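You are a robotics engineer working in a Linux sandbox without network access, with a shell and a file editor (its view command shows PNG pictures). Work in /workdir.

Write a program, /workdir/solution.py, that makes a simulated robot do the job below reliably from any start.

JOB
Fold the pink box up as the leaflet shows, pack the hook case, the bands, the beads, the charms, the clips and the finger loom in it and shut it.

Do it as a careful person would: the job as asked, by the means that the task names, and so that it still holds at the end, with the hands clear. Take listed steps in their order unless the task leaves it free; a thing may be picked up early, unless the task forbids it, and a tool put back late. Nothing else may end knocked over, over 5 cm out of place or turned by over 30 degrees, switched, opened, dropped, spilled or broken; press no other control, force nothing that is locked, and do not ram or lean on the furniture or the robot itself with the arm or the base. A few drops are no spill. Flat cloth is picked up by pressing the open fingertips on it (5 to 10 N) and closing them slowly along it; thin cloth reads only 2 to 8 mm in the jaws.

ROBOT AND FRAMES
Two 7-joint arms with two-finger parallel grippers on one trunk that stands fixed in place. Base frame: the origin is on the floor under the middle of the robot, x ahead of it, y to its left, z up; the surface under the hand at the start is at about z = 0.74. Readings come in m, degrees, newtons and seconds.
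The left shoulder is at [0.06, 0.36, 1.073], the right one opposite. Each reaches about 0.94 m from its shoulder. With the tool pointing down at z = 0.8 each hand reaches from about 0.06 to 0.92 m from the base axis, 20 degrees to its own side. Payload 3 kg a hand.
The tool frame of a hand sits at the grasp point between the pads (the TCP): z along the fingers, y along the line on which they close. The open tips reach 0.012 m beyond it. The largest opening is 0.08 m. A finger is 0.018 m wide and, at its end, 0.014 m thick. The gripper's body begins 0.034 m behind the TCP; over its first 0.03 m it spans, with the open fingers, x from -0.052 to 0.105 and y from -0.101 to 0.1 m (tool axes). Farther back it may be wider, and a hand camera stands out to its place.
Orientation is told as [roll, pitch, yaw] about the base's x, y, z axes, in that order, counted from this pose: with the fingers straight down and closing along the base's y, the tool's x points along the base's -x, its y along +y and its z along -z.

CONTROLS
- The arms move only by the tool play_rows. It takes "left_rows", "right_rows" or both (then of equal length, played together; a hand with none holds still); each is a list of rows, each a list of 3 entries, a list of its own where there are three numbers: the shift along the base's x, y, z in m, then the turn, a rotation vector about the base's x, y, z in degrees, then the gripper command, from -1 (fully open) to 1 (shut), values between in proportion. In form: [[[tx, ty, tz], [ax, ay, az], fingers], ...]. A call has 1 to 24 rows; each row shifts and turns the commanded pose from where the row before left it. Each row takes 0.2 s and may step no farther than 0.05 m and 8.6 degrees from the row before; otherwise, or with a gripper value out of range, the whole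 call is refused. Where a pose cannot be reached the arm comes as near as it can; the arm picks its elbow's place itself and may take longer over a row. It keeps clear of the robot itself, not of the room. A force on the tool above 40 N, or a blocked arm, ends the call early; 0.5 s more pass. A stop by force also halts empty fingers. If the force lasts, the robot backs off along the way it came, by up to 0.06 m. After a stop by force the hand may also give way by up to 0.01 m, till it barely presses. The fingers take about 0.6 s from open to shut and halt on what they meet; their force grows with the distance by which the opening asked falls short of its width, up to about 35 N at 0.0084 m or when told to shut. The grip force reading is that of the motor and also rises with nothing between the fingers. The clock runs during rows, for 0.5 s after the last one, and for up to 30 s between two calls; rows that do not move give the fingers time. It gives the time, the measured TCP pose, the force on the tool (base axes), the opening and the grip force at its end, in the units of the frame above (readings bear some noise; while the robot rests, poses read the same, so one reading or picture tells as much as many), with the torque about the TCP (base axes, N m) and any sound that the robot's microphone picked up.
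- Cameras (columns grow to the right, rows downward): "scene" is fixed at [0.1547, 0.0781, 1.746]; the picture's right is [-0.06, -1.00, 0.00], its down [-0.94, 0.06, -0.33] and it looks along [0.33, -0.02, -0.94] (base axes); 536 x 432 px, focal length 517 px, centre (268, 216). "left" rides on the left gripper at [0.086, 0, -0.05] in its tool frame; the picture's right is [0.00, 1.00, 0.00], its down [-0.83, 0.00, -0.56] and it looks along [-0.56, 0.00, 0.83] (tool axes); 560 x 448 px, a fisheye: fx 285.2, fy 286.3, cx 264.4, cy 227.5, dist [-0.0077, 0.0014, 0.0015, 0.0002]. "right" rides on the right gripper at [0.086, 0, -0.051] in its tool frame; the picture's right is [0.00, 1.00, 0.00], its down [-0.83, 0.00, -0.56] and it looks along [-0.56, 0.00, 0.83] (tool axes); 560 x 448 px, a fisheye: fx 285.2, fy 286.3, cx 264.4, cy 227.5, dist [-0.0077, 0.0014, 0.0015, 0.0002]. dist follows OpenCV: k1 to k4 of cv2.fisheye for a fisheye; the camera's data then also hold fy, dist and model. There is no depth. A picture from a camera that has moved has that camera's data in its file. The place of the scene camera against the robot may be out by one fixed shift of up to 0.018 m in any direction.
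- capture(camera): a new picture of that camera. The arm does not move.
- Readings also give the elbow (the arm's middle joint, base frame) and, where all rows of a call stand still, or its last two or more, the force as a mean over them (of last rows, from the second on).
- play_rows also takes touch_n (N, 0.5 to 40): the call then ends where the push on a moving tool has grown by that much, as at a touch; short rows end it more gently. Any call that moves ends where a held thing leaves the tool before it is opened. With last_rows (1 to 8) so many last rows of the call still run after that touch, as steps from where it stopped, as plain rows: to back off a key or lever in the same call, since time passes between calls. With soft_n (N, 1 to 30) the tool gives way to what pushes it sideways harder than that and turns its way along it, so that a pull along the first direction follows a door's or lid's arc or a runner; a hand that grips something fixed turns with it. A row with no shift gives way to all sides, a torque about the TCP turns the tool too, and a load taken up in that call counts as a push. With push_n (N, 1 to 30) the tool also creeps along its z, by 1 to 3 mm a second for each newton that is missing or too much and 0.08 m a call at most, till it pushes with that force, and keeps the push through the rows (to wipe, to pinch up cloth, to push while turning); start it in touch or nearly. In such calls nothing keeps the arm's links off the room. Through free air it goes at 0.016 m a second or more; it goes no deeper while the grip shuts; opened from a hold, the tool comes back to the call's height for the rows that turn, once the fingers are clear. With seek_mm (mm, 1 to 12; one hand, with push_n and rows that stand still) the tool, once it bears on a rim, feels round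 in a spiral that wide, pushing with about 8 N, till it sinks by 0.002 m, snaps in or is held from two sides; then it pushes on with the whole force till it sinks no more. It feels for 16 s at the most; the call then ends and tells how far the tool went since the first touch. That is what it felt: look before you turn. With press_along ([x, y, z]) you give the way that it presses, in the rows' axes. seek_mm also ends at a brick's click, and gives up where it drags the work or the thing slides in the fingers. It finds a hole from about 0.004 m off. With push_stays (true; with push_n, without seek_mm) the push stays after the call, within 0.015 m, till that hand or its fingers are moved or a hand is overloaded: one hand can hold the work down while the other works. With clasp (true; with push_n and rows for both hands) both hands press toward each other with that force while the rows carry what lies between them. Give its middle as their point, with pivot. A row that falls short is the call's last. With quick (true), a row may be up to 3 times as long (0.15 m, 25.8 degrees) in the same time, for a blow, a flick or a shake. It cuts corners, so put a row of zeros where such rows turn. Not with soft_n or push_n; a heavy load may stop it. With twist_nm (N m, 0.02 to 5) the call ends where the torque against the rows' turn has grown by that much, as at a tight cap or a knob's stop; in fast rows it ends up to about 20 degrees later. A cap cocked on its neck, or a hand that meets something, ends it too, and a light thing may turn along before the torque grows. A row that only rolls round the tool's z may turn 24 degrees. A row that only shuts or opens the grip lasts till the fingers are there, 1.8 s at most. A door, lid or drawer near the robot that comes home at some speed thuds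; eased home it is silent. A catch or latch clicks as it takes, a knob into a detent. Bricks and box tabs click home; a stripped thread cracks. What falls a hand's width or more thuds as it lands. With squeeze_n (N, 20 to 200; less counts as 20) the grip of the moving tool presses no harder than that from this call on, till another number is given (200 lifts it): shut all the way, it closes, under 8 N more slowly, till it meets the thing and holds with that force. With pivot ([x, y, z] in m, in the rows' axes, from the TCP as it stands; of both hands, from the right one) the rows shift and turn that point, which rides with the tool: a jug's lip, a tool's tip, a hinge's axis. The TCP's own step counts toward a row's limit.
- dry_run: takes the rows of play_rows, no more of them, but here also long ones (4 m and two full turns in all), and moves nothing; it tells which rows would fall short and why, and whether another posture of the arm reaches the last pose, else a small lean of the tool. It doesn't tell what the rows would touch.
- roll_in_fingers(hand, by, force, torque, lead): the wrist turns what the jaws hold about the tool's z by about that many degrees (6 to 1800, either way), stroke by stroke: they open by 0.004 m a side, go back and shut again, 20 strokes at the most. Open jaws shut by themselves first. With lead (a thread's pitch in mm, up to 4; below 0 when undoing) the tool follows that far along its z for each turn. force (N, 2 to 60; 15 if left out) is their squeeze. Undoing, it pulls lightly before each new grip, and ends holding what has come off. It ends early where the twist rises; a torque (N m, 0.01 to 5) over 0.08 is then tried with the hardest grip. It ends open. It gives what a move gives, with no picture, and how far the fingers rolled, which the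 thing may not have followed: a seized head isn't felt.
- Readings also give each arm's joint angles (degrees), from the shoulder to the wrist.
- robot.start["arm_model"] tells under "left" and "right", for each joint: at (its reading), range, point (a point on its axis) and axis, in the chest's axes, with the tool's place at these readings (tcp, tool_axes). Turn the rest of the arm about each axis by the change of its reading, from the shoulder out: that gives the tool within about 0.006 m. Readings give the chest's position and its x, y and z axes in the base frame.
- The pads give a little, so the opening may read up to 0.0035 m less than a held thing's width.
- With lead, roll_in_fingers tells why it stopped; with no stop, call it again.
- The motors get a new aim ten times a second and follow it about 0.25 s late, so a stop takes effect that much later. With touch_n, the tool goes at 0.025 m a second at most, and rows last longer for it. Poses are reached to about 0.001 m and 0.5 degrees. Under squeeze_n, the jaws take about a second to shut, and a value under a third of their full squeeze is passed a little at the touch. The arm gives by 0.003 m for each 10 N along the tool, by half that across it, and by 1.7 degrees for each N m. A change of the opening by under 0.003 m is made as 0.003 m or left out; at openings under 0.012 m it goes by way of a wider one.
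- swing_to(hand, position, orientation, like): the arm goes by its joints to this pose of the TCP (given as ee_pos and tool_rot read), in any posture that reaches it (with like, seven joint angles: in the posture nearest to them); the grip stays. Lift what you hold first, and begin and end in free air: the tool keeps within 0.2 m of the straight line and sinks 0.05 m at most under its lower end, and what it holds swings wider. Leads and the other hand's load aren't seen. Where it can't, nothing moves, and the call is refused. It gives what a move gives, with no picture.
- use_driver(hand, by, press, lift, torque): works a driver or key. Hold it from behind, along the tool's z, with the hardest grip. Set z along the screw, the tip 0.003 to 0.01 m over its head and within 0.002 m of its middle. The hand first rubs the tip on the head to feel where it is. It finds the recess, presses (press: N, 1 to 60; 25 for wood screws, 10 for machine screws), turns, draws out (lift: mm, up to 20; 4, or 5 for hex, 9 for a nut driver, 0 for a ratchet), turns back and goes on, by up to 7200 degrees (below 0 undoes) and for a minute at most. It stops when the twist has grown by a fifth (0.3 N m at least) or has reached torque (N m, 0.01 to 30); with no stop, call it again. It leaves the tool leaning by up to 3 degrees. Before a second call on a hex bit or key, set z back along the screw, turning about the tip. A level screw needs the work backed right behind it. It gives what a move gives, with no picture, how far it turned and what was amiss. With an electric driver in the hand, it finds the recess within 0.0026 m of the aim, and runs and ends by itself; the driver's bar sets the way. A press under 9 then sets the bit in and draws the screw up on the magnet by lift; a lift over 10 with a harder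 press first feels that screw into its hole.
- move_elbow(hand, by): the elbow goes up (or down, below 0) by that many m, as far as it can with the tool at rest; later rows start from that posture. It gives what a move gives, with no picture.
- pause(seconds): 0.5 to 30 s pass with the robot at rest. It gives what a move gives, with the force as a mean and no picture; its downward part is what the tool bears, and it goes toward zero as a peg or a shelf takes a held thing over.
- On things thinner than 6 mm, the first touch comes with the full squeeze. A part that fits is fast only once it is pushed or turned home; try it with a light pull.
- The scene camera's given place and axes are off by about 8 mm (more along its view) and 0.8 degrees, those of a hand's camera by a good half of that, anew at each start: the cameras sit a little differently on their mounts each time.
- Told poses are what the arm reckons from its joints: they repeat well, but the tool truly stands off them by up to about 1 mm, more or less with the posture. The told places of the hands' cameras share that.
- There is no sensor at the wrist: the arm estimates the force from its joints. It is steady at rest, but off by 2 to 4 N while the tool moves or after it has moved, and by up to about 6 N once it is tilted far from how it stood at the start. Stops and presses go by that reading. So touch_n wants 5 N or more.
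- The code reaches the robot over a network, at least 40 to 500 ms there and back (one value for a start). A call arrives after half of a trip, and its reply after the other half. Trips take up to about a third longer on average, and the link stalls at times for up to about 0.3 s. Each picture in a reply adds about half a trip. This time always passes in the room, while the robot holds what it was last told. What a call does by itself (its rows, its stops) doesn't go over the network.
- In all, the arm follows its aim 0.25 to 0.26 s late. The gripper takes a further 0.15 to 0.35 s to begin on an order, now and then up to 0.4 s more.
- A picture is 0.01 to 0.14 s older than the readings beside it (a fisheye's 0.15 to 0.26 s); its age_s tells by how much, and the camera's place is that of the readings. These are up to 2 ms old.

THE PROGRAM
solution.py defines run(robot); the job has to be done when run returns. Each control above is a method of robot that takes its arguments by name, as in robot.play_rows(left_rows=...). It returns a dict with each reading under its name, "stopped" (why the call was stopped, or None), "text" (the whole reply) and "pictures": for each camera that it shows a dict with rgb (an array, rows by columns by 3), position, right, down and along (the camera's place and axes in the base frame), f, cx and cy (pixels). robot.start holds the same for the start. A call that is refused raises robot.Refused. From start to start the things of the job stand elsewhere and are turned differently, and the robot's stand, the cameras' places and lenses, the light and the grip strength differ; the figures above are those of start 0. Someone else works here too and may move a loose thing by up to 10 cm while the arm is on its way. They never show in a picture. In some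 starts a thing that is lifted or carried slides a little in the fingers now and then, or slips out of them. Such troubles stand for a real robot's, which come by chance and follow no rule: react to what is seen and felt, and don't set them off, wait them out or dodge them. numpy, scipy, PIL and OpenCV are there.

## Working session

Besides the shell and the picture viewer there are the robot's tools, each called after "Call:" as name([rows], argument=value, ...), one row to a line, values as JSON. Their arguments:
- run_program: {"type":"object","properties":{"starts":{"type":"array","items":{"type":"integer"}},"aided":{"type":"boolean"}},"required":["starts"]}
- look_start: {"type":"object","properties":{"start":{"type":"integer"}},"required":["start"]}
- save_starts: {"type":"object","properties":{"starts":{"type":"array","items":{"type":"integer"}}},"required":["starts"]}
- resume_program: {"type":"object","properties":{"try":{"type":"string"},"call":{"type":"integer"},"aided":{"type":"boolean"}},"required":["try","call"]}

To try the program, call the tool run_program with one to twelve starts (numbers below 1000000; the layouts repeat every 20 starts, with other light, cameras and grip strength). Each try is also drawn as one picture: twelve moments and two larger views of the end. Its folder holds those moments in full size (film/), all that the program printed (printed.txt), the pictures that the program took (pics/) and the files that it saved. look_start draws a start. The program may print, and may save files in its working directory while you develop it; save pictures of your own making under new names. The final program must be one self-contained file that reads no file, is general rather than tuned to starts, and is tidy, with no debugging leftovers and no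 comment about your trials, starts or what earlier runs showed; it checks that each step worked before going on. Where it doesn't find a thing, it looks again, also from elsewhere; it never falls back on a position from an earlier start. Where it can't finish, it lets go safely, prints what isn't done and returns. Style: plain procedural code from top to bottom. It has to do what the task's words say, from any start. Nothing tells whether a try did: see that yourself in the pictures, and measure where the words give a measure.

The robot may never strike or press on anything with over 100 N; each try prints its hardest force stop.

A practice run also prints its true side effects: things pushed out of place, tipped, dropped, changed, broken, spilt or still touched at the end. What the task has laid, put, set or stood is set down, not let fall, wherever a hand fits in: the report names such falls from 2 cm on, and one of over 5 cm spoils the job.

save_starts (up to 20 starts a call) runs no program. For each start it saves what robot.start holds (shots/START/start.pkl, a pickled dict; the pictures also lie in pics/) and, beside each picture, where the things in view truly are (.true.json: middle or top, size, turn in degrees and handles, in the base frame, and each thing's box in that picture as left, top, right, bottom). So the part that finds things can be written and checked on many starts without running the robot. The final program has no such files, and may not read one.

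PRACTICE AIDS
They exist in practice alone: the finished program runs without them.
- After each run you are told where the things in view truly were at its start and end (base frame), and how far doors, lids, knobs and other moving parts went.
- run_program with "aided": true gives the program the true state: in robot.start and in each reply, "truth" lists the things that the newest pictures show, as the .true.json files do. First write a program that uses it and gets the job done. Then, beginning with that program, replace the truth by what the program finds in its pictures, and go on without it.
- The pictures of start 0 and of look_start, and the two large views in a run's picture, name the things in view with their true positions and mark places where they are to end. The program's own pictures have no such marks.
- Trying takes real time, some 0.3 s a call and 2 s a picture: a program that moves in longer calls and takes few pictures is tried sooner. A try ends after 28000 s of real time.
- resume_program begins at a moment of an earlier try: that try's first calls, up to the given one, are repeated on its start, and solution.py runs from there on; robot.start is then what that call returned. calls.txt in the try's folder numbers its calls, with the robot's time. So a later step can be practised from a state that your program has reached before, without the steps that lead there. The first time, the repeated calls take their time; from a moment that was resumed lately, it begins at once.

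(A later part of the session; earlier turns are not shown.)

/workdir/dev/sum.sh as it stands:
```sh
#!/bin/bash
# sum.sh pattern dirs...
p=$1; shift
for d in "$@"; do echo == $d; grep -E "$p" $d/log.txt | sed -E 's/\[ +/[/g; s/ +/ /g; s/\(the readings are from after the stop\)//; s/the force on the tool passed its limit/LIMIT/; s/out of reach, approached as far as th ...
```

Call:
run_program(starts=[0,6,15,18,19,2,8,14], aided=true)

```text
start 0: the program ran to its end; ended at 867 s after 455 calls; force stops 0; side effects: none; picture: runs/066_start0/film.png
truly, at the start (base frame, m): pink box middle [0.547, -0.035, 0.741], turned -3.0 degrees; hook case middle [0.468, -0.328, 0.748], turned 177.0 degrees; pink box inside top [0.547, -0.034, 0.743], turned -3.0 degrees; bands middle [0.43, 0.358, 0.75], turned -51.0 degrees; beads middle [0.73, 0.337, 0.75], turned 147.0 degrees; charms middle [0.5, 0.336, 0.75], turned 171.0 degrees; clips middle [0.497, -0.255, 0.748], turned -115.0 degrees; finger loom middle [0.58, -0.271, 0.751], turned -18.0 degrees; pink box wall top middle [0.54, -0.157, 0.741], turned to -0.0 degrees (shut 90.0, open 0.0); pink box inner wall middle [0.538, -0.184, 0.741], turned to 0.0 degrees (shut 90.0, open 0.0); pink box front wall middle [0.541, -0.13, 0.741], turned to -0.0 degrees (shut 90.0, open 0.0); pink box lid flap middle [0.563, 0.235, 0.741], turned to 0.0 degrees (shut 90.0, open 0.0); pink box left front ear middle [0.436, -0.126, 0.741], turned to -0.0 degrees (shut 90.0, open 0.0); pink box right front ear middle [0.646, -0.139, 0.741], turned to -0.0 degrees (shut 90.0, open 0.0); pink box lid middle [0.558, 0.15, 0.741], turned to 0.0 degrees (shut 90.0, open 0.0); pink box left side middle [0.442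, -0.029, 0.741], turned to -0.0 degrees (shut 90.0, open 0.0)
truly, at the end (base frame, m): pink box middle [0.539, -0.115, 0.741], turned 0.0 degrees; pink box inside top [0.539, -0.113, 0.743], turned 0.0 degrees; pink box wall top middle [0.539, -0.183, 0.789], turned to 87.6 degrees (shut 90.0, open 0.0); pink box front wall middle [0.539, -0.187, 0.765], turned to 89.4 degrees (shut 90.0, open 0.0); pink box inner wall middle [0.539, -0.179, 0.766], turned to 91.5 degrees (shut 90.0, open 0.0); pink box lid flap middle [0.539, -0.175, 0.767], turned to 85.8 degrees (shut 90.0, open 0.0); pink box left side middle [0.457, -0.115, 0.765], turned to 89.4 degrees (shut 90.0, open 0.0); pink box left lid wing middle [0.463, -0.11, 0.769], turned to 92.6 degrees (shut 90.0, open 0.0); pink box lid middle [0.539, -0.108, 0.787], turned to 93.8 degrees (shut 90.0, open 0.0); pink box right side middle [0.621, -0.115, 0.765], turned to 89.4 degrees (shut 90.0, open 0.0); pink box left back ear middle [0.484, -0.046, 0.765], turned to 89.5 degrees (shut 90.0, open 0.0); pink box back wall middle [0.539, -0.042, 0.765], turned to 87.4 degrees (shut 90.0, open 0.0)
truly, parts that move: pink box wall top turns from 90 (shut) to 0 (open) degrees: -0 at the start, -0.2 to 97.8 on the way, 87.6 at the end; pink box inner wall turns from 90 (shut) to 0 (open) degrees: 0 at the start, 0 to 109.2 on the way, 91.5 at the end; pink box front wall turns from 90 (shut) to 0 (open) degrees: -0 at the start, -0 to 91 on the way, 89.4 at the end; pink box lid flap turns from 90 (shut) to 0 (open) degrees: 0 at the start, 0 to 98.7 on the way, 85.8 at the end; pink box left front ear turns from 90 (shut) to 0 (open) degrees: -0 at the start, -24.1 to 145.5 on the way, 89.6 at the end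; pink box right front ear turns from 90 (shut) to 0 (open) degrees: -0 at the start, -16.5 to 146.5 on the way, 89.6 at the end; pink box lid turns from 90 (shut) to 0 (open) degrees: 0 at the start, -0.1 to 93.8 on the way, 93.8 at the end; pink box left side turns from 90 (shut) to 0 (open) degrees: -0 at the start, -0 to 146.8 on the way, 89.4 at the end
Trying again: the far side would not come up from the table.
Trying again: the far side would not come up from the table.
The box is folded, packed and shut.

start 6: the program ran to its end; ended at 495 s after 291 calls; force stops 0; side effects: none; picture: runs/066_start6/film.png
truly, at the start (base frame, m): pink box middle [0.369, 0.067, 0.741], turned -16.0 degrees; hook case middle [0.54, -0.113, 0.748], turned -123.0 degrees; pink box inside top [0.369, 0.069, 0.743], turned -16.0 degrees; bands middle [0.581, 0.491, 0.75], turned 32.0 degrees; beads middle [0.382, 0.446, 0.75], turned -19.0 degrees; charms middle [0.458, 0.495, 0.75], turned 23.0 degrees; clips middle [0.434, -0.182, 0.748], turned 75.0 degrees; finger loom middle [0.352, -0.252, 0.751], turned -109.0 degrees; pink box lid flap middle [0.443, 0.328, 0.741], turned to 0.0 degrees (shut 90.0, open 0.0); pink box lid middle [0.419, 0.246, 0.741], turned to 0.0 degrees (shut 90.0, open 0.0); pink box left lid wing middle [0.329, 0.274, 0.741], turned to 0.0 degrees (shut 90.0, open 0.0); pink box right side middle [0.47, 0.039, 0.741], turned to -0.0 degrees (shut 90.0, open 0.0); pink box right front ear middle [0.443, -0.055, 0.741], turned to -0.0 degrees (shut 90.0, open 0.0); leaflet middle [0.706, 0.177, 0.873], turned -96.0 degrees; pink box right lid wing middle [0.511, 0.223, 0.741], turned to 0.0 degrees (shut 90.0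, open 0.0); pink box right back ear middle [0.496, 0.13, 0.741], turned to 0.0 degrees (shut 90.0, open 0.0)
truly, at the end (base frame, m): pink box middle [0.401, -0.032, 0.741], turned -1.0 degrees; hook case middle [0.641, -0.161, 0.748], turned 180.0 degrees; pink box inside top [0.401, -0.031, 0.743], turned -1.0 degrees; bands middle [0.354, -0.064, 0.753], turned 27.0 degrees; beads middle [0.401, -0.064, 0.753], turned -20.0 degrees; charms middle [0.449, -0.064, 0.753], turned 26.0 degrees; clips middle [0.441, -0.301, 0.748], turned 75.0 degrees; finger loom middle [0.36, -0.341, 0.751], turned 180.0 degrees; pink box lid flap middle [0.404, 0.238, 0.742], turned to 0.3 degrees (shut 90.0, open 0.0); pink box right lid wing middle [0.498, 0.155, 0.742], turned to 0.3 degrees (shut 90.0, open 0.0); pink box lid middle [0.403, 0.153, 0.741], turned to -0.0 degrees (shut 90.0, open 0.0); pink box wall top middle [0.4, -0.101, 0.789], turned to 90.0 degrees (shut 90.0, open 0.0); pink box front wall middle [0.4, -0.104, 0.765], turned to 89.4 degrees (shut 90.0, open 0.0); pink box inner wall middle [0.4, -0.097, 0.765], turned to 89.2 degrees (shut 90.0, open 0.0); pink box left lid wing middle [0.308, 0.157, 0.742], turned to 0.3 degrees (shut 90.0, open 0.0); pink box left front ear middle [0.347, -0.1, 0.765], turned to 89.6 degrees (shut 90.0, open 0.0)
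truly, parts that move: pink box lid flap turns from 90 (shut) to 0 (open) degrees: 0 at the start, 0 to 0.4 on the way, 0.3 at the end; pink box lid turns from 90 (shut) to 0 (open) degrees: 0 at the start, 0 to 0.5 on the way, -0 at the end; pink box left lid wing turns from 90 (shut) to 0 (open) degrees: 0 at the start, 0 to 0.3 on the way, 0.3 at the end; pink box right side turns from 90 (shut) to 0 (open) degrees: -0 at the start, -0 to 145.9 on the way, 89.3 at the end; pink box right front ear turns from 90 (shut) to 0 (open) degrees: -0 at the start, -21.8 to 145.8 on the way, 89.6 at the end; pink box right lid wing turns from 90 (shut) to 0 (open) degrees: 0 at the start, 0 to 0.4 on the way, 0.3 at the end; pink box right back ear turns from 90 (shut) to 0 (open) degrees: 0 at the start, -22.2 to 161.4 on the way, 91.4 at the end; pink box back wall turns from 90 (shut) to 0 (open) degrees: -0 at the start, -0.1 to 0.8 on the way, 0 at the end
Stopped: the finger loom cannot be picked up. Not done: packing, folding the wings and the flap, shutting the lid.

start 15: the program ran to its end; ended at 51 s after 41 calls; force stops 0; side effects: none; picture: runs/066_start15/film.png
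truly, at the start (base frame, m): pink box middle [0.394, 0.063, 0.741], turned -6.0 degrees; hook case middle [0.468, -0.212, 0.748], turned -88.0 degrees; pink box inside top [0.394, 0.065, 0.743], turned -6.0 degrees; bands middle [0.603, 0.307, 0.75], turned -42.0 degrees; beads middle [0.294, 0.354, 0.75], turned 80.0 degrees; charms middle [0.26, 0.234, 0.75], turned 177.0 degrees; clips middle [0.291, -0.231, 0.748], turned 111.0 degrees; finger loom middle [0.401, -0.372, 0.751], turned 142.0 degrees; pink box right lid wing middle [0.508, 0.24, 0.741], turned to 0.0 degrees (shut 90.0, open 0.0); leaflet middle [0.679, -0.021, 0.873], turned -106.0 degrees; pink box lid flap middle [0.422, 0.332, 0.741], turned to 0.0 degrees (shut 90.0, open 0.0); pink box right back ear middle [0.508, 0.146, 0.741], turned to 0.0 degrees (shut 90.0, open 0.0); pink box lid middle [0.413, 0.247, 0.741], turned to -0.0 degrees (shut 90.0, open 0.0); pink box right front ear middle [0.488, -0.045, 0.741], turned to -0.0 degrees (shut 90.0, open 0.0); pink box back wall middle [0.404, 0.158, 0.741], turned to -0.0 degrees (shut 90.0, open 0.0); pink box inner wall middle [0.379, -0.085, 0.741], turned to 0.0 degrees (shut 90.0, open 0.0)
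truly, at the end (base frame, m): pink box middle [0.394, 0.063, 0.741], turned -6.0 degrees; hook case middle [0.468, -0.212, 0.748], turned -88.0 degrees; pink box inside top [0.394, 0.065, 0.743], turned -6.0 degrees; bands middle [0.603, 0.307, 0.75], turned -42.0 degrees; beads middle [0.294, 0.354, 0.75], turned 80.0 degrees; charms middle [0.26, 0.234, 0.75], turned 177.0 degrees; clips middle [0.291, -0.231, 0.748], turned 111.0 degrees; finger loom middle [0.401, -0.372, 0.751], turned 142.0 degrees; pink box lid flap middle [0.422, 0.332, 0.741], turned to 0.0 degrees (shut 90.0, open 0.0); pink box lid middle [0.413, 0.247, 0.741], turned to -0.0 degrees (shut 90.0, open 0.0); pink box right lid wing middle [0.508, 0.24, 0.741], turned to 0.0 degrees (shut 90.0, open 0.0); pink box left lid wing middle [0.319, 0.26, 0.741], turned to 0.0 degrees (shut 90.0, open 0.0); pink box back wall middle [0.404, 0.158, 0.741], turned to -0.0 degrees (shut 90.0, open 0.0); pink box right back ear middle [0.508, 0.146, 0.741], turned to 0.0 degrees (shut 90.0, open 0.0); pink box left back ear middle [0.299, 0.168, 0.741], turned to 0.0 degrees (shut 90.0, open 0.0); pink box inner wall middle [0.379, -0.085, 0.741], turned to 0.0 degrees (shut 90.0, open 0.0)
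truly, parts that move: pink box right lid wing turns from 90 (shut) to 0 (open) degrees: 0 at the start, 0 to 0 on the way, 0 at the end; pink box lid flap turns from 90 (shut) to 0 (open) degrees: 0 at the start, 0 to 0 on the way, 0 at the end; pink box right back ear turns from 90 (shut) to 0 (open) degrees: 0 at the start, 0 to 0 on the way, 0 at the end; pink box lid turns from 90 (shut) to 0 (open) degrees: -0 at the start, -0 to -0 on the way, -0 at the end; pink box right front ear turns from 90 (shut) to 0 (open) degrees: -0 at the start, -0 to -0 on the way, -0 at the end; pink box back wall turns from 90 (shut) to 0 (open) degrees: -0 at the start, -0 to -0 on the way, -0 at the end; pink box inner wall turns from 90 (shut) to 0 (open) degrees: 0 at the start, 0 to 0 on the way, 0 at the end; pink box right side turns from 90 (shut) to 0 (open) degrees: -0 at the start, -0 to -0 on the way, -0 at the end
Stopped: the clips cannot be picked up. Not done: laying the blank straight, raising the sides, folding the ears, rolling the front wall, packing, folding the wings and the flap, shutting the lid.

start 18: the program ran to its end; ended at 62 s after 41 calls; force stops 0; side effects: none; picture: runs/066_start18/film.png
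truly, at the start (base frame, m): pink box middle [0.44, -0.077, 0.741], turned -156.0 degrees; hook case middle [0.342, -0.243, 0.748], turned -64.0 degrees; pink box inside top [0.441, -0.079, 0.743], turned -156.0 degrees; bands middle [0.305, 0.217, 0.75], turned -74.0 degrees; beads middle [0.414, 0.266, 0.75], turned -40.0 degrees; charms middle [0.549, 0.272, 0.75], turned 86.0 degrees; clips middle [0.266, -0.317, 0.748], turned 9.0 degrees; finger loom middle [0.348, -0.395, 0.751], turned 126.0 degrees; pink box lid flap middle [0.548, -0.326, 0.741], turned to 0.0 degrees (shut 90.0, open 0.0); pink box left lid wing middle [0.602, -0.212, 0.741], turned to 0.0 degrees (shut 90.0, open 0.0); pink box lid middle [0.514, -0.247, 0.741], turned to 0.0 degrees (shut 90.0, open 0.0); leaflet middle [0.757, 0.006, 0.873], turned -85.0 degrees; pink box left front ear middle [0.498, 0.054, 0.741], turned to -0.0 degrees (shut 90.0, open 0.0); pink box right lid wing middle [0.429, -0.288, 0.741], turned to 0.0 degrees (shut 90.0, open 0.0); pink box back wall middle [0.478, -0.165, 0.741], turned to -0.0 degrees (shut 90.0, open 0.0); pink box left back ear middle [0.574, -0.122, 0.741], turned to 0.0 degrees (shut 90.0, open 0.0)
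truly, at the end (base frame, m): pink box middle [0.44, -0.077, 0.741], turned -156.0 degrees; hook case middle [0.342, -0.243, 0.748], turned -64.0 degrees; pink box inside top [0.441, -0.079, 0.743], turned -156.0 degrees; bands middle [0.305, 0.217, 0.75], turned -74.0 degrees; beads middle [0.414, 0.266, 0.75], turned -40.0 degrees; charms middle [0.549, 0.272, 0.75], turned 86.0 degrees; clips middle [0.266, -0.317, 0.748], turned 9.0 degrees; finger loom middle [0.348, -0.395, 0.751], turned 126.0 degrees; pink box right lid wing middle [0.429, -0.288, 0.741], turned to 0.0 degrees (shut 90.0, open 0.0); pink box inner wall middle [0.381, 0.059, 0.741], turned to 0.0 degrees (shut 90.0, open 0.0); pink box lid flap middle [0.548, -0.326, 0.741], turned to 0.0 degrees (shut 90.0, open 0.0); pink box lid middle [0.514, -0.247, 0.741], turned to 0.0 degrees (shut 90.0, open 0.0); pink box wall top middle [0.392, 0.035, 0.741], turned to -0.0 degrees (shut 90.0, open 0.0); pink box right back ear middle [0.382, -0.206, 0.741], turned to 0.0 degrees (shut 90.0, open 0.0); pink box front wall middle [0.402, 0.01, 0.741], turned to -0.0 degrees (shut 90.0, open 0.0); pink box back wall middle [0.478, -0.165, 0.741], turned to -0.0 degrees (shut 90.0, open 0.0)
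truly, parts that move: pink box lid flap turns from 90 (shut) to 0 (open) degrees: 0 at the start, 0 to 0 on the way, 0 at the end; pink box left lid wing turns from 90 (shut) to 0 (open) degrees: 0 at the start, 0 to 0 on the way, 0 at the end; pink box lid turns from 90 (shut) to 0 (open) degrees: 0 at the start, 0 to 0 on the way, 0 at the end; pink box left front ear turns from 90 (shut) to 0 (open) degrees: -0 at the start, -0 to -0 on the way, -0 at the end; pink box right lid wing turns from 90 (shut) to 0 (open) degrees: 0 at the start, 0 to 0 on the way, 0 at the end; pink box back wall turns from 90 (shut) to 0 (open) degrees: -0 at the start, -0 to -0 on the way, -0 at the end; pink box left back ear turns from 90 (shut) to 0 (open) degrees: 0 at the start, 0 to 0 on the way, 0 at the end; pink box inner wall turns from 90 (shut) to 0 (open) degrees: 0 at the start, 0 to 0 on the way, 0 at the end
Stopped: the bands cannot be picked up. Not done: laying the blank straight, raising the sides, folding the ears, rolling the front wall, packing, folding the wings and the flap, shutting the lid.

start 19: the program ran to its end; ended at 649 s after 328 calls; force stops 2, the hardest at 40 N; side effects: none; picture: runs/066_start19/film.png
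truly, at the start (base frame, m): pink box middle [0.39, 0.061, 0.741], turned 26.0 degrees; hook case middle [0.449, -0.225, 0.748], turned -139.0 degrees; pink box inside top [0.389, 0.063, 0.743], turned 26.0 degrees; bands middle [0.353, 0.449, 0.75], turned -5.0 degrees; beads middle [0.537, 0.49, 0.75], turned -65.0 degrees; charms middle [0.525, 0.392, 0.75], turned 128.0 degrees; clips middle [0.292, -0.154, 0.748], turned 4.0 degrees; finger loom middle [0.314, -0.269, 0.751], turned 134.0 degrees; leaflet middle [0.685, 0.032, 0.873], turned -105.0 degrees; pink box right lid wing middle [0.394, 0.272, 0.741], turned to 0.0 degrees (shut 90.0, open 0.0); pink box right back ear middle [0.443, 0.192, 0.741], turned to 0.0 degrees (shut 90.0, open 0.0); pink box inner wall middle [0.454, -0.073, 0.741], turned to 0.0 degrees (shut 90.0, open 0.0); pink box wall top middle [0.443, -0.049, 0.741], turned to -0.0 degrees (shut 90.0, open 0.0); pink box right front ear middle [0.527, 0.019, 0.741], turned to -0.0 degrees (shut 90.0, open 0.0); pink box lid middle [0.31, 0.228, 0.741], turned to -0.0 degrees (shut 90.0, open 0.0); pink box lid flap middle [0.273, 0.305, 0.741], turned to 0.0 degrees (shut 90.0, open 0.0)
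truly, at the end (base frame, m): pink box middle [0.354, -0.031, 0.741], turned 4.0 degrees; hook case middle [0.501, -0.3, 0.748], turned -180.0 degrees; pink box inside top [0.354, -0.029, 0.743], turned 4.0 degrees; bands middle [0.311, -0.063, 0.753], turned -5.0 degrees; beads middle [0.358, -0.059, 0.753], turned -60.0 degrees; charms middle [0.403, -0.057, 0.753], turned 123.0 degrees; clips middle [0.401, -0.32, 0.748], turned 4.0 degrees; finger loom middle [0.321, -0.36, 0.751], turned 180.0 degrees; pink box lid flap middle [0.337, 0.24, 0.742], turned to 0.5 degrees (shut 90.0, open 0.0); pink box right lid wing middle [0.437, 0.163, 0.742], turned to 0.2 degrees (shut 90.0, open 0.0); pink box lid middle [0.343, 0.154, 0.741], turned to -0.0 degrees (shut 90.0, open 0.0); pink box wall top middle [0.358, -0.099, 0.789], turned to 89.1 degrees (shut 90.0, open 0.0); pink box front wall middle [0.359, -0.102, 0.765], turned to 89.4 degrees (shut 90.0, open 0.0); pink box inner wall middle [0.358, -0.095, 0.765], turned to 90.0 degrees (shut 90.0, open 0.0); pink box left front ear middle [0.306, -0.102, 0.765], turned to 89.6 degrees (shut 90.0, open 0.0); pink box left lid wing middle [0.248, 0.151, 0.742], turned to 0.3 degrees (shut 90.0, open 0.0)
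truly, parts that move: pink box right lid wing turns from 90 (shut) to 0 (open) degrees: 0 at the start, 0 to 0.2 on the way, 0.2 at the end; pink box right back ear turns from 90 (shut) to 0 (open) degrees: 0 at the start, -22.3 to 160.7 on the way, 90.5 at the end; pink box inner wall turns from 90 (shut) to 0 (open) degrees: 0 at the start, 0 to 110.6 on the way, 90 at the end; pink box wall top turns from 90 (shut) to 0 (open) degrees: -0 at the start, -0.2 to 89.2 on the way, 89.1 at the end; pink box right front ear turns from 90 (shut) to 0 (open) degrees: -0 at the start, -21.9 to 145.8 on the way, 89.6 at the end; pink box lid turns from 90 (shut) to 0 (open) degrees: -0 at the start, -0 to 0.4 on the way, -0 at the end; pink box lid flap turns from 90 (shut) to 0 (open) degrees: 0 at the start, 0 to 0.5 on the way, 0.5 at the end; pink box right side turns from 90 (shut) to 0 (open) degrees: -0 at the start, -0 to 146 on the way, 89.2 at the end
Trying again: a hand ran into something.
Trying again: a hand ran into something.
Stopped: the finger loom cannot be picked up. Not done: packing, folding the wings and the flap, shutting the lid.

start 2: the program ran to its end; ended at 46 s after 29 calls; force stops 0; side effects: none; picture: runs/066_start2/film.png
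truly, at the start (base frame, m): pink box middle [0.435, -0.028, 0.741], turned 5.0 degrees; hook case middle [0.502, -0.383, 0.748], turned -13.0 degrees; pink box inside top [0.434, -0.026, 0.743], turned 5.0 degrees; bands middle [0.314, 0.225, 0.75], turned -45.0 degrees; beads middle [0.484, 0.33, 0.75], turned -19.0 degrees; charms middle [0.604, 0.226, 0.75], turned 70.0 degrees; clips middle [0.367, -0.353, 0.748], turned -118.0 degrees; finger loom middle [0.435, -0.312, 0.751], turned -40.0 degrees; pink box right lid wing middle [0.513, 0.168, 0.741], turned to 0.0 degrees (shut 90.0, open 0.0); pink box right back ear middle [0.531, 0.075, 0.741], turned to 0.0 degrees (shut 90.0, open 0.0); leaflet middle [0.721, -0.151, 0.873], turned -101.0 degrees; pink box right side middle [0.539, -0.019, 0.741], turned to -0.0 degrees (shut 90.0, open 0.0); pink box inner wall middle [0.447, -0.176, 0.741], turned to 0.0 degrees (shut 90.0, open 0.0); pink box lid middle [0.419, 0.157, 0.741], turned to -0.0 degrees (shut 90.0, open 0.0); pink box back wall middle [0.427, 0.067, 0.741], turned to -0.0 degrees (shut 90.0, open 0.0); pink box wall top middle [0.445, -0.15, 0.741], turned to -0.0 degrees (shut 90.0, open 0.0)
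truly, at the end (base frame, m): pink box middle [0.435, -0.028, 0.741], turned 5.0 degrees; hook case middle [0.502, -0.383, 0.748], turned -13.0 degrees; pink box inside top [0.434, -0.026, 0.743], turned 5.0 degrees; bands middle [0.313, 0.224, 0.75], turned -46.0 degrees; beads middle [0.484, 0.33, 0.75], turned -19.0 degrees; charms middle [0.604, 0.226, 0.75], turned 70.0 degrees; clips middle [0.367, -0.353, 0.748], turned -118.0 degrees; finger loom middle [0.435, -0.312, 0.751], turned -40.0 degrees; pink box left lid wing middle [0.324, 0.152, 0.741], turned to 0.0 degrees (shut 90.0, open 0.0); pink box lid flap middle [0.412, 0.242, 0.741], turned to 0.0 degrees (shut 90.0, open 0.0); pink box lid middle [0.419, 0.157, 0.741], turned to 0.0 degrees (shut 90.0, open 0.0); pink box left back ear middle [0.322, 0.058, 0.741], turned to 0.0 degrees (shut 90.0, open 0.0); pink box back wall middle [0.427, 0.067, 0.741], turned to -0.0 degrees (shut 90.0, open 0.0); pink box right lid wing middle [0.513, 0.168, 0.741], turned to 0.0 degrees (shut 90.0, open 0.0); pink box inner wall middle [0.447, -0.176, 0.741], turned to 0.0 degrees (shut 90.0, open 0.0); pink box wall top middle [0.445, -0.15, 0.741], turned to 0.0 degrees (shut 90.0, open 0.0)
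truly, parts that move: pink box right lid wing turns from 90 (shut) to 0 (open) degrees: 0 at the start, 0 to 0 on the way, 0 at the end; pink box right back ear turns from 90 (shut) to 0 (open) degrees: 0 at the start, 0 to 0 on the way, 0 at the end; pink box right side turns from 90 (shut) to 0 (open) degrees: -0 at the start, -0 to -0 on the way, -0 at the end; pink box inner wall turns from 90 (shut) to 0 (open) degrees: 0 at the start, 0 to 0 on the way, 0 at the end; pink box lid turns from 90 (shut) to 0 (open) degrees: -0 at the start, -0 to -0 on the way, 0 at the end; pink box back wall turns from 90 (shut) to 0 (open) degrees: -0 at the start, -0 to -0 on the way, -0 at the end; pink box wall top turns from 90 (shut) to 0 (open) degrees: -0 at the start, -0 to -0 on the way, 0 at the end; pink box lid flap turns from 90 (shut) to 0 (open) degrees: 0 at the start, 0 to 0 on the way, 0 at the end
Stopped: it found no way there; nothing moved. Not done: laying the blank straight, raising the sides, folding the ears, rolling the front wall, packing, folding the wings and the flap, shutting the lid.

start 8: the program ran to its end; ended at 802 s after 428 calls; force stops 0; side effects: none; picture: runs/066_start8/film.png
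truly, at the start (base frame, m): pink box middle [0.604, -0.026, 0.741], turned -16.0 degrees; hook case middle [0.732, -0.243, 0.748], turned -72.0 degrees; pink box inside top [0.605, -0.024, 0.743], turned -16.0 degrees; bands middle [0.444, 0.082, 0.75], turned 131.0 degrees; beads middle [0.495, 0.386, 0.75], turned 154.0 degrees; charms middle [0.553, 0.284, 0.75], turned -47.0 degrees; clips middle [0.494, -0.248, 0.748], turned -36.0 degrees; finger loom middle [0.421, -0.082, 0.751], turned 52.0 degrees; pink box inner wall middle [0.564, -0.169, 0.741], turned to 0.0 degrees (shut 90.0, open 0.0); pink box wall top middle [0.571, -0.143, 0.741], turned to -0.0 degrees (shut 90.0, open 0.0); pink box front wall middle [0.578, -0.118, 0.741], turned to -0.0 degrees (shut 90.0, open 0.0); pink box left front ear middle [0.477, -0.091, 0.741], turned to -0.0 degrees (shut 90.0, open 0.0); pink box right front ear middle [0.679, -0.148, 0.741], turned to -0.0 degrees (shut 90.0, open 0.0); pink box left lid wing middle [0.564, 0.181, 0.741], turned to 0.0 degrees (shut 90.0, open 0.0); pink box left back ear middle [0.529, 0.094, 0.741], turned to 0.0 degrees (shut 90.0, open 0.0); pink box left side middle [0.503, 0.003, 0.741], turned to -0.0 degrees (shut 90.0, open 0.0)
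truly, at the end (base frame, m): pink box middle [0.536, -0.113, 0.741], turned 0.0 degrees; hook case middle [0.545, -0.064, 0.751], turned -180.0 degrees; pink box inside top [0.536, -0.111, 0.743], turned 0.0 degrees; bands middle [0.491, -0.144, 0.753], turned 135.0 degrees; beads middle [0.536, -0.144, 0.753], turned 153.0 degrees; charms middle [0.583, -0.144, 0.753], turned -45.0 degrees; clips middle [0.497, -0.095, 0.751], turned 3.0 degrees; finger loom middle [0.576, -0.093, 0.754], turned 0.0 degrees; pink box wall top middle [0.537, -0.181, 0.789], turned to 88.3 degrees (shut 90.0, open 0.0); pink box front wall middle [0.537, -0.185, 0.765], turned to 89.4 degrees (shut 90.0, open 0.0); pink box inner wall middle [0.537, -0.178, 0.766], turned to 90.9 degrees (shut 90.0, open 0.0); pink box right front ear middle [0.589, -0.181, 0.765], turned to 89.6 degrees (shut 90.0, open 0.0); pink box lid flap middle [0.536, 0.152, 0.761], turned to 44.9 degrees (shut 90.0, open 0.0); pink box left side middle [0.455, -0.113, 0.765], turned to 89.1 degrees (shut 90.0, open 0.0); pink box left lid wing middle [0.46, 0.075, 0.763], turned to 92.0 degrees (shut 90.0, open 0.0); pink box right side middle [0.618, -0.113, 0.765], turned to 89.1 degrees (shut 90.0, open 0.0)
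truly, parts that move: pink box inner wall turns from 90 (shut) to 0 (open) degrees: 0 at the start, 0 to 107.4 on the way, 90.9 at the end; pink box wall top turns from 90 (shut) to 0 (open) degrees: -0 at the start, -0.2 to 98.1 on the way, 88.3 at the end; pink box front wall turns from 90 (shut) to 0 (open) degrees: -0 at the start, -0 to 90.9 on the way, 89.4 at the end; pink box left front ear turns from 90 (shut) to 0 (open) degrees: -0 at the start, -25.9 to 147.6 on the way, 89.6 at the end; pink box right front ear turns from 90 (shut) to 0 (open) degrees: -0 at the start, -16.6 to 145.8 on the way, 89.6 at the end; pink box left lid wing turns from 90 (shut) to 0 (open) degrees: 0 at the start, 0 to 161.7 on the way, 92 at the end; pink box left back ear turns from 90 (shut) to 0 (open) degrees: 0 at the start, -26.3 to 161.8 on the way, 91.7 at the end; pink box left side turns from 90 (shut) to 0 (open) degrees: -0 at the start, -0 to 147.4 on the way, 89.1 at the end
The box is folded, packed and shut.

start 14: the program ran to its end; ended at 701 s after 402 calls; force stops 0; side effects: none; picture: runs/066_start14/film.png
truly, at the start (base frame, m): pink box middle [0.577, 0.083, 0.741], turned 19.0 degrees; hook case middle [0.632, -0.212, 0.748], turned 41.0 degrees; pink box inside top [0.577, 0.085, 0.743], turned 19.0 degrees; bands middle [0.569, 0.451, 0.75], turned -179.0 degrees; beads middle [0.682, 0.341, 0.75], turned 88.0 degrees; charms middle [0.509, 0.514, 0.75], turned -7.0 degrees; clips middle [0.474, -0.137, 0.748], turned 178.0 degrees; finger loom middle [0.469, -0.195, 0.751], turned 152.0 degrees; pink box lid flap middle [0.489, 0.339, 0.741], turned to 0.0 degrees (shut 90.0, open 0.0); pink box lid middle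 [0.517, 0.259, 0.741], turned to -0.0 degrees (shut 90.0, open 0.0); pink box right lid wing middle [0.606, 0.292, 0.741], turned to 0.0 degrees (shut 90.0, open 0.0); pink box left lid wing middle [0.426, 0.23, 0.741], turned to 0.0 degrees (shut 90.0, open 0.0); pink box left front ear middle [0.51, -0.043, 0.741], turned to -0.0 degrees (shut 90.0, open 0.0); pink box left side middle [0.478, 0.049, 0.741], turned to -0.0 degrees (shut 90.0, open 0.0); pink box back wall middle [0.546, 0.173, 0.741], turned to -0.0 degrees (shut 90.0, open 0.0); pink box right back ear middle [0.646, 0.207, 0.741], turned to 0.0 degrees (shut 90.0, open 0.0)
truly, at the end (base frame, m): pink box middle [0.538, -0.115, 0.741], turned 0.0 degrees; pink box inside top [0.538, -0.113, 0.743], turned 0.0 degrees; pink box wall top middle [0.539, -0.184, 0.789], turned to 88.4 degrees (shut 90.0, open 0.0); pink box front wall middle [0.539, -0.187, 0.765], turned to 89.4 degrees (shut 90.0, open 0.0); pink box inner wall middle [0.539, -0.18, 0.766], turned to 90.7 degrees (shut 90.0, open 0.0); pink box left side middle [0.457, -0.116, 0.765], turned to 89.6 degrees (shut 90.0, open 0.0); pink box left lid wing middle [0.461, -0.111, 0.768], turned to 90.6 degrees (shut 90.0, open 0.0); pink box lid middle [0.538, -0.108, 0.786], turned to 95.0 degrees (shut 90.0, open 0.0); pink box right side middle [0.62, -0.115, 0.765], turned to 89.6 degrees (shut 90.0, open 0.0); pink box left back ear middle [0.483, -0.047, 0.765], turned to 89.5 degrees (shut 90.0, open 0.0); pink box back wall middle [0.538, -0.042, 0.765], turned to 87.5 degrees (shut 90.0, open 0.0); leaflet middle [0.835, 0.179, 0.873], turned -91.0 degrees
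truly, parts that move: pink box lid flap turns from 90 (shut) to 0 (open) degrees: 0 at the start, 0 to 97.2 on the way, 84.6 at the end; pink box lid turns from 90 (shut) to 0 (open) degrees: -0 at the start, -0 to 95 on the way, 95 at the end; pink box right lid wing turns from 90 (shut) to 0 (open) degrees: 0 at the start, 0 to 156.3 on the way, 88.2 at the end; pink box left lid wing turns from 90 (shut) to 0 (open) degrees: 0 at the start, 0 to 160.9 on the way, 90.6 at the end; pink box left front ear turns from 90 (shut) to 0 (open) degrees: -0 at the start, -27.8 to 147 on the way, 89.6 at the end; pink box left side turns from 90 (shut) to 0 (open) degrees: -0 at the start, -0 to 148.3 on the way, 89.6 at the end; pink box back wall turns from 90 (shut) to 0 (open) degrees: -0 at the start, -0.2 to 90.6 on the way, 87.5 at the end; pink box right back ear turns from 90 (shut) to 0 (open) degrees: 0 at the start, -19.6 to 161.4 on the way, 89.6 at the end
The box is folded, packed and shut.
```

```bash
cd /workdir; N=22 dev/sum.sh "PLACE|TILT|PRINT|END|limit|reach|SWING|MOVED|SEEN.*(wi|fl)=" runs/066_*
```

```text
== runs/066_start0
PLACE [536. -35. 0.] edge 386.0 leaflet [767. -185.5 796.3 233.5] mirror 1
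PRINT Trying again: the far side would not come up from the table.
PRINT Trying again: the far side would not come up from the table.
SWING left
[383] SEEN [534. -112. 0.3] 0.81 err [0. -0.] 0.3 fawi=88/88
[403] SEEN [538.3 -111.9 0.2] 0.81 err [-0.7 0.1] -0.8 newi=94/94
[420] SEEN [539.1 -112.4 0.2] 0.83 err [0.1 0.6] 0.2 fl=46/44
PRINT The box is folded, packed and shut.
END t=867 fasi=89 nesi=89 fafrea=90 nefrea=90 fabaea=90 nebaea=90 frwa=89 wato=88 inwa=92 bawa=87 li=94 fawi=88 newi=93 fl=86
== runs/066_start14
PLACE [536. -35. 0.] edge 386.0 leaflet [739.5 -30. 746.8 390. ] mirror 1
SWING left
[329] SEEN [533.6 -109.3 0.2] 0.83 err [0.6 0.7] 0.2 fawi=89/89
[350] SEEN [538.6 -109.9 0.3] 0.87 err [-0.4 0.1] 0.3 newi=92/91
[367] SEEN [539.6 -112. 0.4] 0.88 err [0.6 -0. ] 0.4 fl=42/43
PRINT The box is folded, packed and shut.
END t=701 fasi=90 nesi=90 fafrea=90 nefrea=90 fabaea=90 nebaea=90 frwa=89 wato=88 inwa=91 bawa=88 li=95 fawi=88 newi=91 fl=85
== runs/066_start15
PLACE [341.8 -35. 0. ] edge 236.0 leaflet [531.8 -195.9 647.6 207.9] mirror 1
[16] travel<pictures f[-18.6 -230.5 135.5] F[2 0 1] g56 ["right hand OOR: row 8 (row 8: the arm would meet the robot's body; short by 0.016 m and 0.0 degrees)"] |[52 98 1] -6 0
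[18] pick<carry f[-18.3 -230.8 135.7] F[2 0 1] g56 ["right hand OOR: row 1 (row 1: the arm would meet the robot's body; short by 0.032 m and 0.0 degrees)"] |[52 98 1] -6 0
[19] pick<carry f[-19.8 -230.2 130.2] F[1 3 1] g56 ["right hand OOR: row 2 (row 2: the arm would meet the robot's body; short by 0.004 m and 0.0 degrees)"] |[52 98 1] -6 0
[20] travel<pictures f[-19.7 -230.1 130.3] F[1 3 1] g56 ["right hand OOR: row 2 (row 2: the arm would meet the robot's body; short by 0.024 m and 0.0 degrees)"] |[52 98 1] -6 0
[22] pick<carry f[-19.7 -230.1 130.3] F[1 3 1] g56 ["right hand OOR: row 1 (row 1: the arm would meet the robot's body; short by 0.031 m and 0.0 degrees)"] |[52 98 1] -6 0
[23] pick<carry f[-19.7 -230.1 130.3] F[1 4 1] g56 ["right hand OOR: row 1 (row 1: the arm would meet the robot's body; short by 0.004 m and 0.0 degrees)"] |[52 98 1] -6 0
[24] travel<pictures f[-19.7 -230.2 130.3] F[1 3 1] g56 ["right hand OOR: row 2 (row 2: the arm would meet the robot's body; short by 0.024 m and 0.0 degrees)"] |[52 98 1] -6 0
[26] pick<carry f[-19.7 -230.1 130.3] F[1 3 1] g56 ["right hand OOR: row 1 (row 1: the arm would meet the robot's body; short by 0.031 m and 0.0 degrees)"] |[52 98 1] -6 0
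[27] pick<carry f[-19.7 -230.1 130.3] F[1 3 1] g56 ["right hand OOR: row 1 (row 1: the arm would meet the robot's body; short by 0.005 m and 0.0 degrees)"] |[52 98 1] -6 0
[28] travel<pictures f[-19.7 -230.1 130.3] F[1 3 1] g56 ["right hand OOR: row 2 (row 2: the arm would meet the robot's body; short by 0.024 m and 0.0 degrees)"] |[52 98 1] -6 0
[30] pick<carry f[-19.7 -230.1 130.3] F[1 3 1] g56 ["right hand OOR: row 1 (row 1: the arm would meet the robot's body; short by 0.031 m and 0.0 degrees)"] |[52 98 1] -6 0
[31] pick<carry f[-19.7 -230.2 130.3] F[1 3 1] g56 ["right hand OOR: row 1 (row 1: the arm would meet the robot's body; short by 0.005 m and 0.0 degrees)"] |[52 98 1] -6 0
[32] travel<pictures f[-19.7 -230.1 130.3] F[1 4 1] g56 ["right hand OOR: row 2 (row 2: the arm would meet the robot's body; short by 0.024 m and 0.0 degrees)"] |[52 98 1] -6 0
[34] pick<carry f[-19.7 -230.1 130.3] F[1 3 1] g56 ["right hand OOR: row 1 (row 1: the arm would meet the robot's body; short by 0.031 m and 0.0 degrees)"] |[52 98 1] -6 0
[35] pick<carry f[-19.7 -230.1 130.3] F[1 3 1] g56 ["right hand OOR: row 1 (row 1: the arm would meet the robot's body; short by 0.005 m and 0.0 degrees)"] |[52 98 1] -6 0
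[36] travel<pictures f[-19.7 -230.1 130.3] F[1 3 1] g56 ["right hand OOR: row 2 (row 2: the arm would meet the robot's body; short by 0.024 m and 0.0 degrees)"] |[52 98 1] -6 0
[38] pick<carry f[-19.7 -230.1 130.3] F[1 3 1] g56 ["right hand OOR: row 1 (row 1: the arm would meet the robot's body; short by 0.031 m and 0.0 degrees)"] |[52 98 1] -6 0
[39] pick<carry f[-19.7 -230.1 130.3] F[1 3 1] g56 ["right hand OOR: row 1 (row 1: the arm would meet the robot's body; short by 0.005 m and 0.0 degrees)"] |[52 98 1] -6 0
PRINT Stopped: the clips cannot be picked up. Not done: laying the blank straight, raising the sides, folding the ears, rolling the front wall, packing, folding the wings and the flap, shutting the lid.
END t=51 fasi=-0 fafrea=-0 fabaea=0 nebaea=0 wato=-0 inwa=0 bawa=-0 li=-0 fawi=0 newi=0 fl=0
== runs/066_start18
PLACE [430 35 0] edge 236.0 leaflet [680.5 -211.2 643.9 207.2] mirror -1
[18] pick<carry f[-123.8 -182.4 61.5] F[0 0 0] g63 ["left hand OOR: row 2 (row 2: the arm would meet the robot's body; short by 0.012 m and 0.0 degrees)"] |[10 112 1] 24 0
[19] pick<carry f[-123.6 -182.7 60.2] F[0 1 0] g63 ["left hand OOR: row 1 (row 1: the arm would meet the robot's body; short by 0.004 m and 0.0 degrees)"] |[10 112 1] 24 0
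[22] pick<carry f[-125. -183. 64.2] F[0 0 -1] g63 ["left hand OOR: row 2 (row 2: the arm would meet the robot's body; short by 0.014 m and 0.0 degrees)"] |[10 112 1] 24 0
[23] pick<carry f[-125.4 -183.2 63.2] F[0 0 0] g63 ["left hand OOR: row 1 (row 1: the arm would meet the robot's body; short by 0.004 m and 0.0 degrees)"] |[10 112 1] 24 0
[26] pick<carry f[-124.6 -182.5 62.6] F[0 0 0] g63 ["left hand OOR: row 2 (row 2: the arm would meet the robot's body; short by 0.012 m and 0.0 degrees)"] |[10 112 1] 24 0
[27] pick<carry f[-124.5 -182.8 61.6] F[-1 0 0] g63 ["left hand OOR: row 1 (row 1: the arm would meet the robot's body; short by 0.004 m and 0.0 degrees)"] |[10 112 1] 24 0
[30] pick<carry f[-124.7 -183.2 63.6] F[-1 0 -1] g63 ["left hand OOR: row 2 (row 2: the arm would meet the robot's body; short by 0.014 m and 0.0 degrees)"] |[10 112 1] 24 0
[31] pick<carry f[-124.8 -183.5 62.4] F[-1 -1 -1] g63 ["left hand OOR: row 1 (row 1: the arm would meet the robot's body; short by 0.004 m and 0.0 degrees)"] |[10 112 1] 24 0
[32] travel<pictures f[-124.7 -183.5 62.4] F[-1 0 0] g63 ["left hand OOR: row 1 (row 1: the arm would meet the robot's body; short by 0.023 m and 0.0 degrees)"] |[10 112 1] 24 0
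[34] pick<carry f[-124.7 -183.5 62.4] F[-1 0 -1] g63 ['left hand OOR: row 1 (row 1: joint 4 at its end (1 is at the shoulder); short by 0.012 m and 0.0 degrees)'] |[10 112 1] 24 0
[35] pick<carry f[-124.7 -183.5 62.4] F[-1 0 0] g63 ["left hand OOR: row 1 (row 1: the arm would meet the robot's body; short by 0.005 m and 0.0 degrees)"] |[10 112 1] 24 0
[36] travel<pictures f[-124.7 -183.5 62.4] F[-1 -1 0] g63 ["left hand OOR: row 1 (row 1: the arm would meet the robot's body; short by 0.023 m and 0.0 degrees)"] |[10 112 1] 24 0
[38] pick<carry f[-124.7 -183.5 62.4] F[-1 0 0] g63 ['left hand OOR: row 1 (row 1: joint 4 at its end (1 is at the shoulder); short by 0.012 m and 0.0 degrees)'] |[10 112 1] 24 0
[39] pick<carry f[-124.7 -183.5 62.4] F[-1 0 0] g63 ["left hand OOR: row 1 (row 1: the arm would meet the robot's body; short by 0.005 m and 0.0 degrees)"] |[10 112 1] 24 0
PRINT Stopped: the bands cannot be picked up. Not done: laying the blank straight, raising the sides, folding the ears, rolling the front wall, packing, folding the wings and the flap, shutting the lid.
[40] travel<retire f[-124.7 -183.5 62.4] F[-1 -1 0] g63 ["left hand OOR: row 1 (row 1: the arm would meet the robot's body; short by 0.023 m and 0.0 degrees)"] |[10 112 1] 24 0
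END t=61 fasi=-0 nesi=-0 fafrea=-0 fabaea=0 nebaea=0 frwa=-0 wato=-0 inwa=0 bawa=-0 li=0 fawi=0 newi=0 fl=0
== runs/066_start19
PLACE [349.2 -35. 0. ] edge 236.0 leaflet [539.2 -144.8 647.9 260.8] mirror 1
SWING right
[69] travel<hold_down l[1.2 199.5 188.2] F[-2 -2 2] g70 ["left hand OOR: row 2 (row 2: the arm would meet the robot's body; short by 0.034 m and 0.0 degrees)"] |[0 -1 1] 0 0
[88] slide_blank<attempt l[7.6 190. 3.2] F[-5 -1 11] g70 f[-12.3 -118.3 3.5] F[-1 -1 0] g70 ['stopped in row 3 (left hand): LIMIT at 40 N 
SWING left
[103] slide_blank<attempt l[12.7 185.9 3.4] F[-2 -3 1] g70 f[-19.1 -121.6 3.5] F[-1 0 0] g70 ['stopped in row 4 (left hand): LIMIT at 40 N 
SWING left
SWING left
SWING left
SWING left
SWING right
SWING left
SWING right
[303] travel<pictures f[-35. -324. 127.3] F[-1 1 1] g46 ["right hand OOR: row 5 (row 5: the arm would meet the robot's body; short by 0.037 m and 0.0 degrees)"] |[-1 -2 1] 0 0
[305] pick<carry f[-35.1 -323.8 127.4] F[-1 1 1] g46 ["right hand OOR: row 1 (row 1: the arm would meet the robot's body; short by 0.028 m and 0.0 degrees)"] |[-1 -2 1] 0 0
[306] pick<carry f[-35.2 -323.8 126.3] F[-1 0 1] g46 ["right hand OOR: row 1 (row 1: the arm would meet the robot's body; short by 0.004 m and 0.0 degrees)"] |[-1 -2 1] 0 0
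[307] travel<pictures f[-35.1 -323.7 126.4] F[-1 1 1] g46 ["right hand OOR: row 2 (row 2: the arm would meet the robot's body; short by 0.035 m and 1.0 degrees)"] |[-1 -2 1] 0 0
[309] pick<carry f[-35.1 -323.7 126.4] F[-1 0 1] g46 ["right hand OOR: row 1 (row 1: the arm would meet the robot's body; short by 0.028 m and 0.0 degrees)"] |[-1 -2 1] 0 0
[310] pick<carry f[-35.1 -323.7 126.4] F[-1 0 1] g46 ["right hand OOR: row 1 (row 1: the arm would meet the robot's body; short by 0.005 m and 0.0 degrees)"] |[-1 -2 1] 0 0
[311] travel<pictures f[-35.1 -323.7 126.4] F[-1 0 1] g46 ["right hand OOR: row 2 (row 2: the arm would meet the robot's body; short by 0.035 m and 1.0 degrees)"] |[-1 -2 1] 0 0
[313] pick<carry f[-35.1 -323.7 126.4] F[-1 0 1] g46 ["right hand OOR: row 1 (row 1: the arm would meet the robot's body; short by 0.028 m and 0.0 degrees)"] |[-1 -2 1] 0 0
[314] pick<carry f[-35.1 -323.7 126.4] F[-1 0 1] g46 ["right hand OOR: row 1 (row 1: the arm would meet the robot's body; short by 0.005 m and 0.0 degrees)"] |[-1 -2 1] 0 0
== runs/066_start2
PLACE [401.5 -35. 0. ] edge 286.0 leaflet [591.5 -342.1 671.6 70.1] mirror 1
[18] pick<carry l[-85.6 260.4 57. ] F[0 0 0] g63 ['left hand OOR: row 2 (row 2: joint 4 at its end (1 is at the shoulder); short by 0.007 m and 0.0 degrees)'] |[34 7 1] 5 0
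[22] travel<carry l[-86.7 260.2 51.5] F[0 0 -1] g42 ['left hand OOR: row 2 (row 2: joint 4 at its end (1 is at the shoulder); short by 0.019 m and 0.0 degrees)'] |[34 7 1] 5 0
[26] travel<keep_elbows_out l[-97.9 261.2 51.7] F[0 0 0] g49 f[-11.7 -313.4 170.2] F[0 0 1] g60 ['left hand OOR: row 1 (row 1: joint 4 at its end (1 is at the shoulder); short by 0.008 m and 0.0 degrees)'] |[0 
SWING left
PRINT Stopped: it found no way there; nothing moved. Not done: laying the blank straight, raising the sides, folding the ears, rolling the front wall, packing, folding the wings and the flap, shutting the lid.
[28] travel<retire l[-97.9 261.1 51.9] F[0 0 0] g60 ['left hand OOR: row 1 (row 1: joint 4 at its end (1 is at the shoulder); short by 0.033 m and 0.0 degrees)'] |[0 -1 1] 0 0
END t=45 fasi=-0 fafrea=-0 nefrea=-0 fabaea=0 nebaea=0 frwa=-0 wato=0 inwa=0 bawa=-0 li=0 fawi=0 newi=0 fl=0
== runs/066_start6
PLACE [401.8 -35. 0. ] edge 236.0 leaflet [591.8 -20.8 635.7 396.8] mirror 1
SWING right
SWING right
SWING left
[268] pick<carry f[-50.8 -310. 58.1] F[0 0 2] g46 ['right hand OOR: row 2 (row 2: joint 4 at its end (1 is at the shoulder); short by 0.008 m and 0.0 degrees)'] |[0 0 1] -0 0
[269] pick<carry f[-51.1 -310. 57.1] F[0 0 2] g46 ["right hand OOR: row 1 (row 1: the arm would meet the robot's body; short by 0.004 m and 0.0 degrees)"] |[0 0 1] -0 0
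[272] pick<carry f[-50.4 -310.1 56.7] F[-1 0 1] g46 ['right hand OOR: row 2 (row 2: joint 4 at its end (1 is at the shoulder); short by 0.007 m and 0.0 degrees)'] |[0 0 1] -0 0
[273] pick<carry f[-50.6 -309.9 56.8] F[-1 0 1] g46 ["right hand OOR: row 1 (row 1: the arm would meet the robot's body; short by 0.005 m and 0.0 degrees)"] |[0 0 1] -0 0
[276] pick<carry f[-51.3 -309.4 56.7] F[0 1 0] g46 ['right hand OOR: row 2 (row 2: joint 4 at its end (1 is at the shoulder); short by 0.007 m and 0.0 degrees)'] |[0 0 1] -0 0
[277] pick<carry f[-51.5 -309.5 56.6] F[0 0 0] g46 ["right hand OOR: row 1 (row 1: the arm would meet the robot's body; short by 0.005 m and 0.0 degrees)"] |[0 0 1] -0 0
[280] pick<carry f[-51.6 -309.4 59. ] F[-1 0 1] g46 ['right hand OOR: row 2 (row 2: joint 4 at its end (1 is at the shoulder); short by 0.008 m and 0.0 degrees)'] |[0 0 1] -0 0
[281] pick<carry f[-51.4 -309.5 57.8] F[0 0 1] g46 ["right hand OOR: row 1 (row 1: the arm would meet the robot's body; short by 0.004 m and 0.0 degrees)"] |[0 0 1] -0 0
[284] pick<carry f[-51.2 -310. 58.2] F[0 0 2] g46 ['right hand OOR: row 2 (row 2: joint 4 at its end (1 is at the shoulder); short by 0.008 m and 0.0 degrees)'] |[0 0 1] -0 0
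[285] pick<carry f[-51.5 -310. 57. ] F[-1 0 2] g46 ["right hand OOR: row 1 (row 1: the arm would meet the robot's body; short by 0.004 m and 0.0 degrees)"] |[0 0 1] -0 0
[288] pick<carry f[-51.8 -310.3 58.5] F[-1 0 1] g46 ['right hand OOR: row 2 (row 2: joint 4 at its end (1 is at the shoulder); short by 0.008 m and 0.0 degrees)'] |[0 0 1] -0 0
[289] pick<carry f[-51.7 -310.2 57.9] F[-1 -1 1] g46 ["right hand OOR: row 1 (row 1: the arm would meet the robot's body; short by 0.004 m and 0.0 degrees)"] |[0 0 1] -0 0
PRINT Stopped: the finger loom cannot be picked up. Not done: packing, folding the wings and the flap, shutting the lid.
END t=495 fasi=89 nesi=89 fafrea=90 nefrea=90 fabaea=91 nebaea=92 frwa=89 wato=90 inwa=89 bawa=0 li=-0 fawi=0 newi=0 fl=0
== runs/066_start8
PLACE [534. -35. 0.] edge 384.0 leaflet [840.4 -103.4 774.7 311.4] mirror 1
SWING left
[354] SEEN [531.6 -111.9 0.1] 0.84 err [0.6 0.1] 0.1 fawi=90/90
SWING left
[376] SEEN [536.1 -111.6 0.2] 0.82 err [0.1 0.4] 0.2 newi=93/92
[393] SEEN [536.4 -113.5 0.1] 0.84 err [0.4 -0.5] 0.1 fl=46/45
PRINT The box is folded, packed and shut.
END t=801 fasi=89 nesi=89 fafrea=90 nefrea=90 fabaea=92 nebaea=92 frwa=89 wato=88 inwa=91 bawa=3 li=-2 fawi=90 newi=92 fl=45
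```

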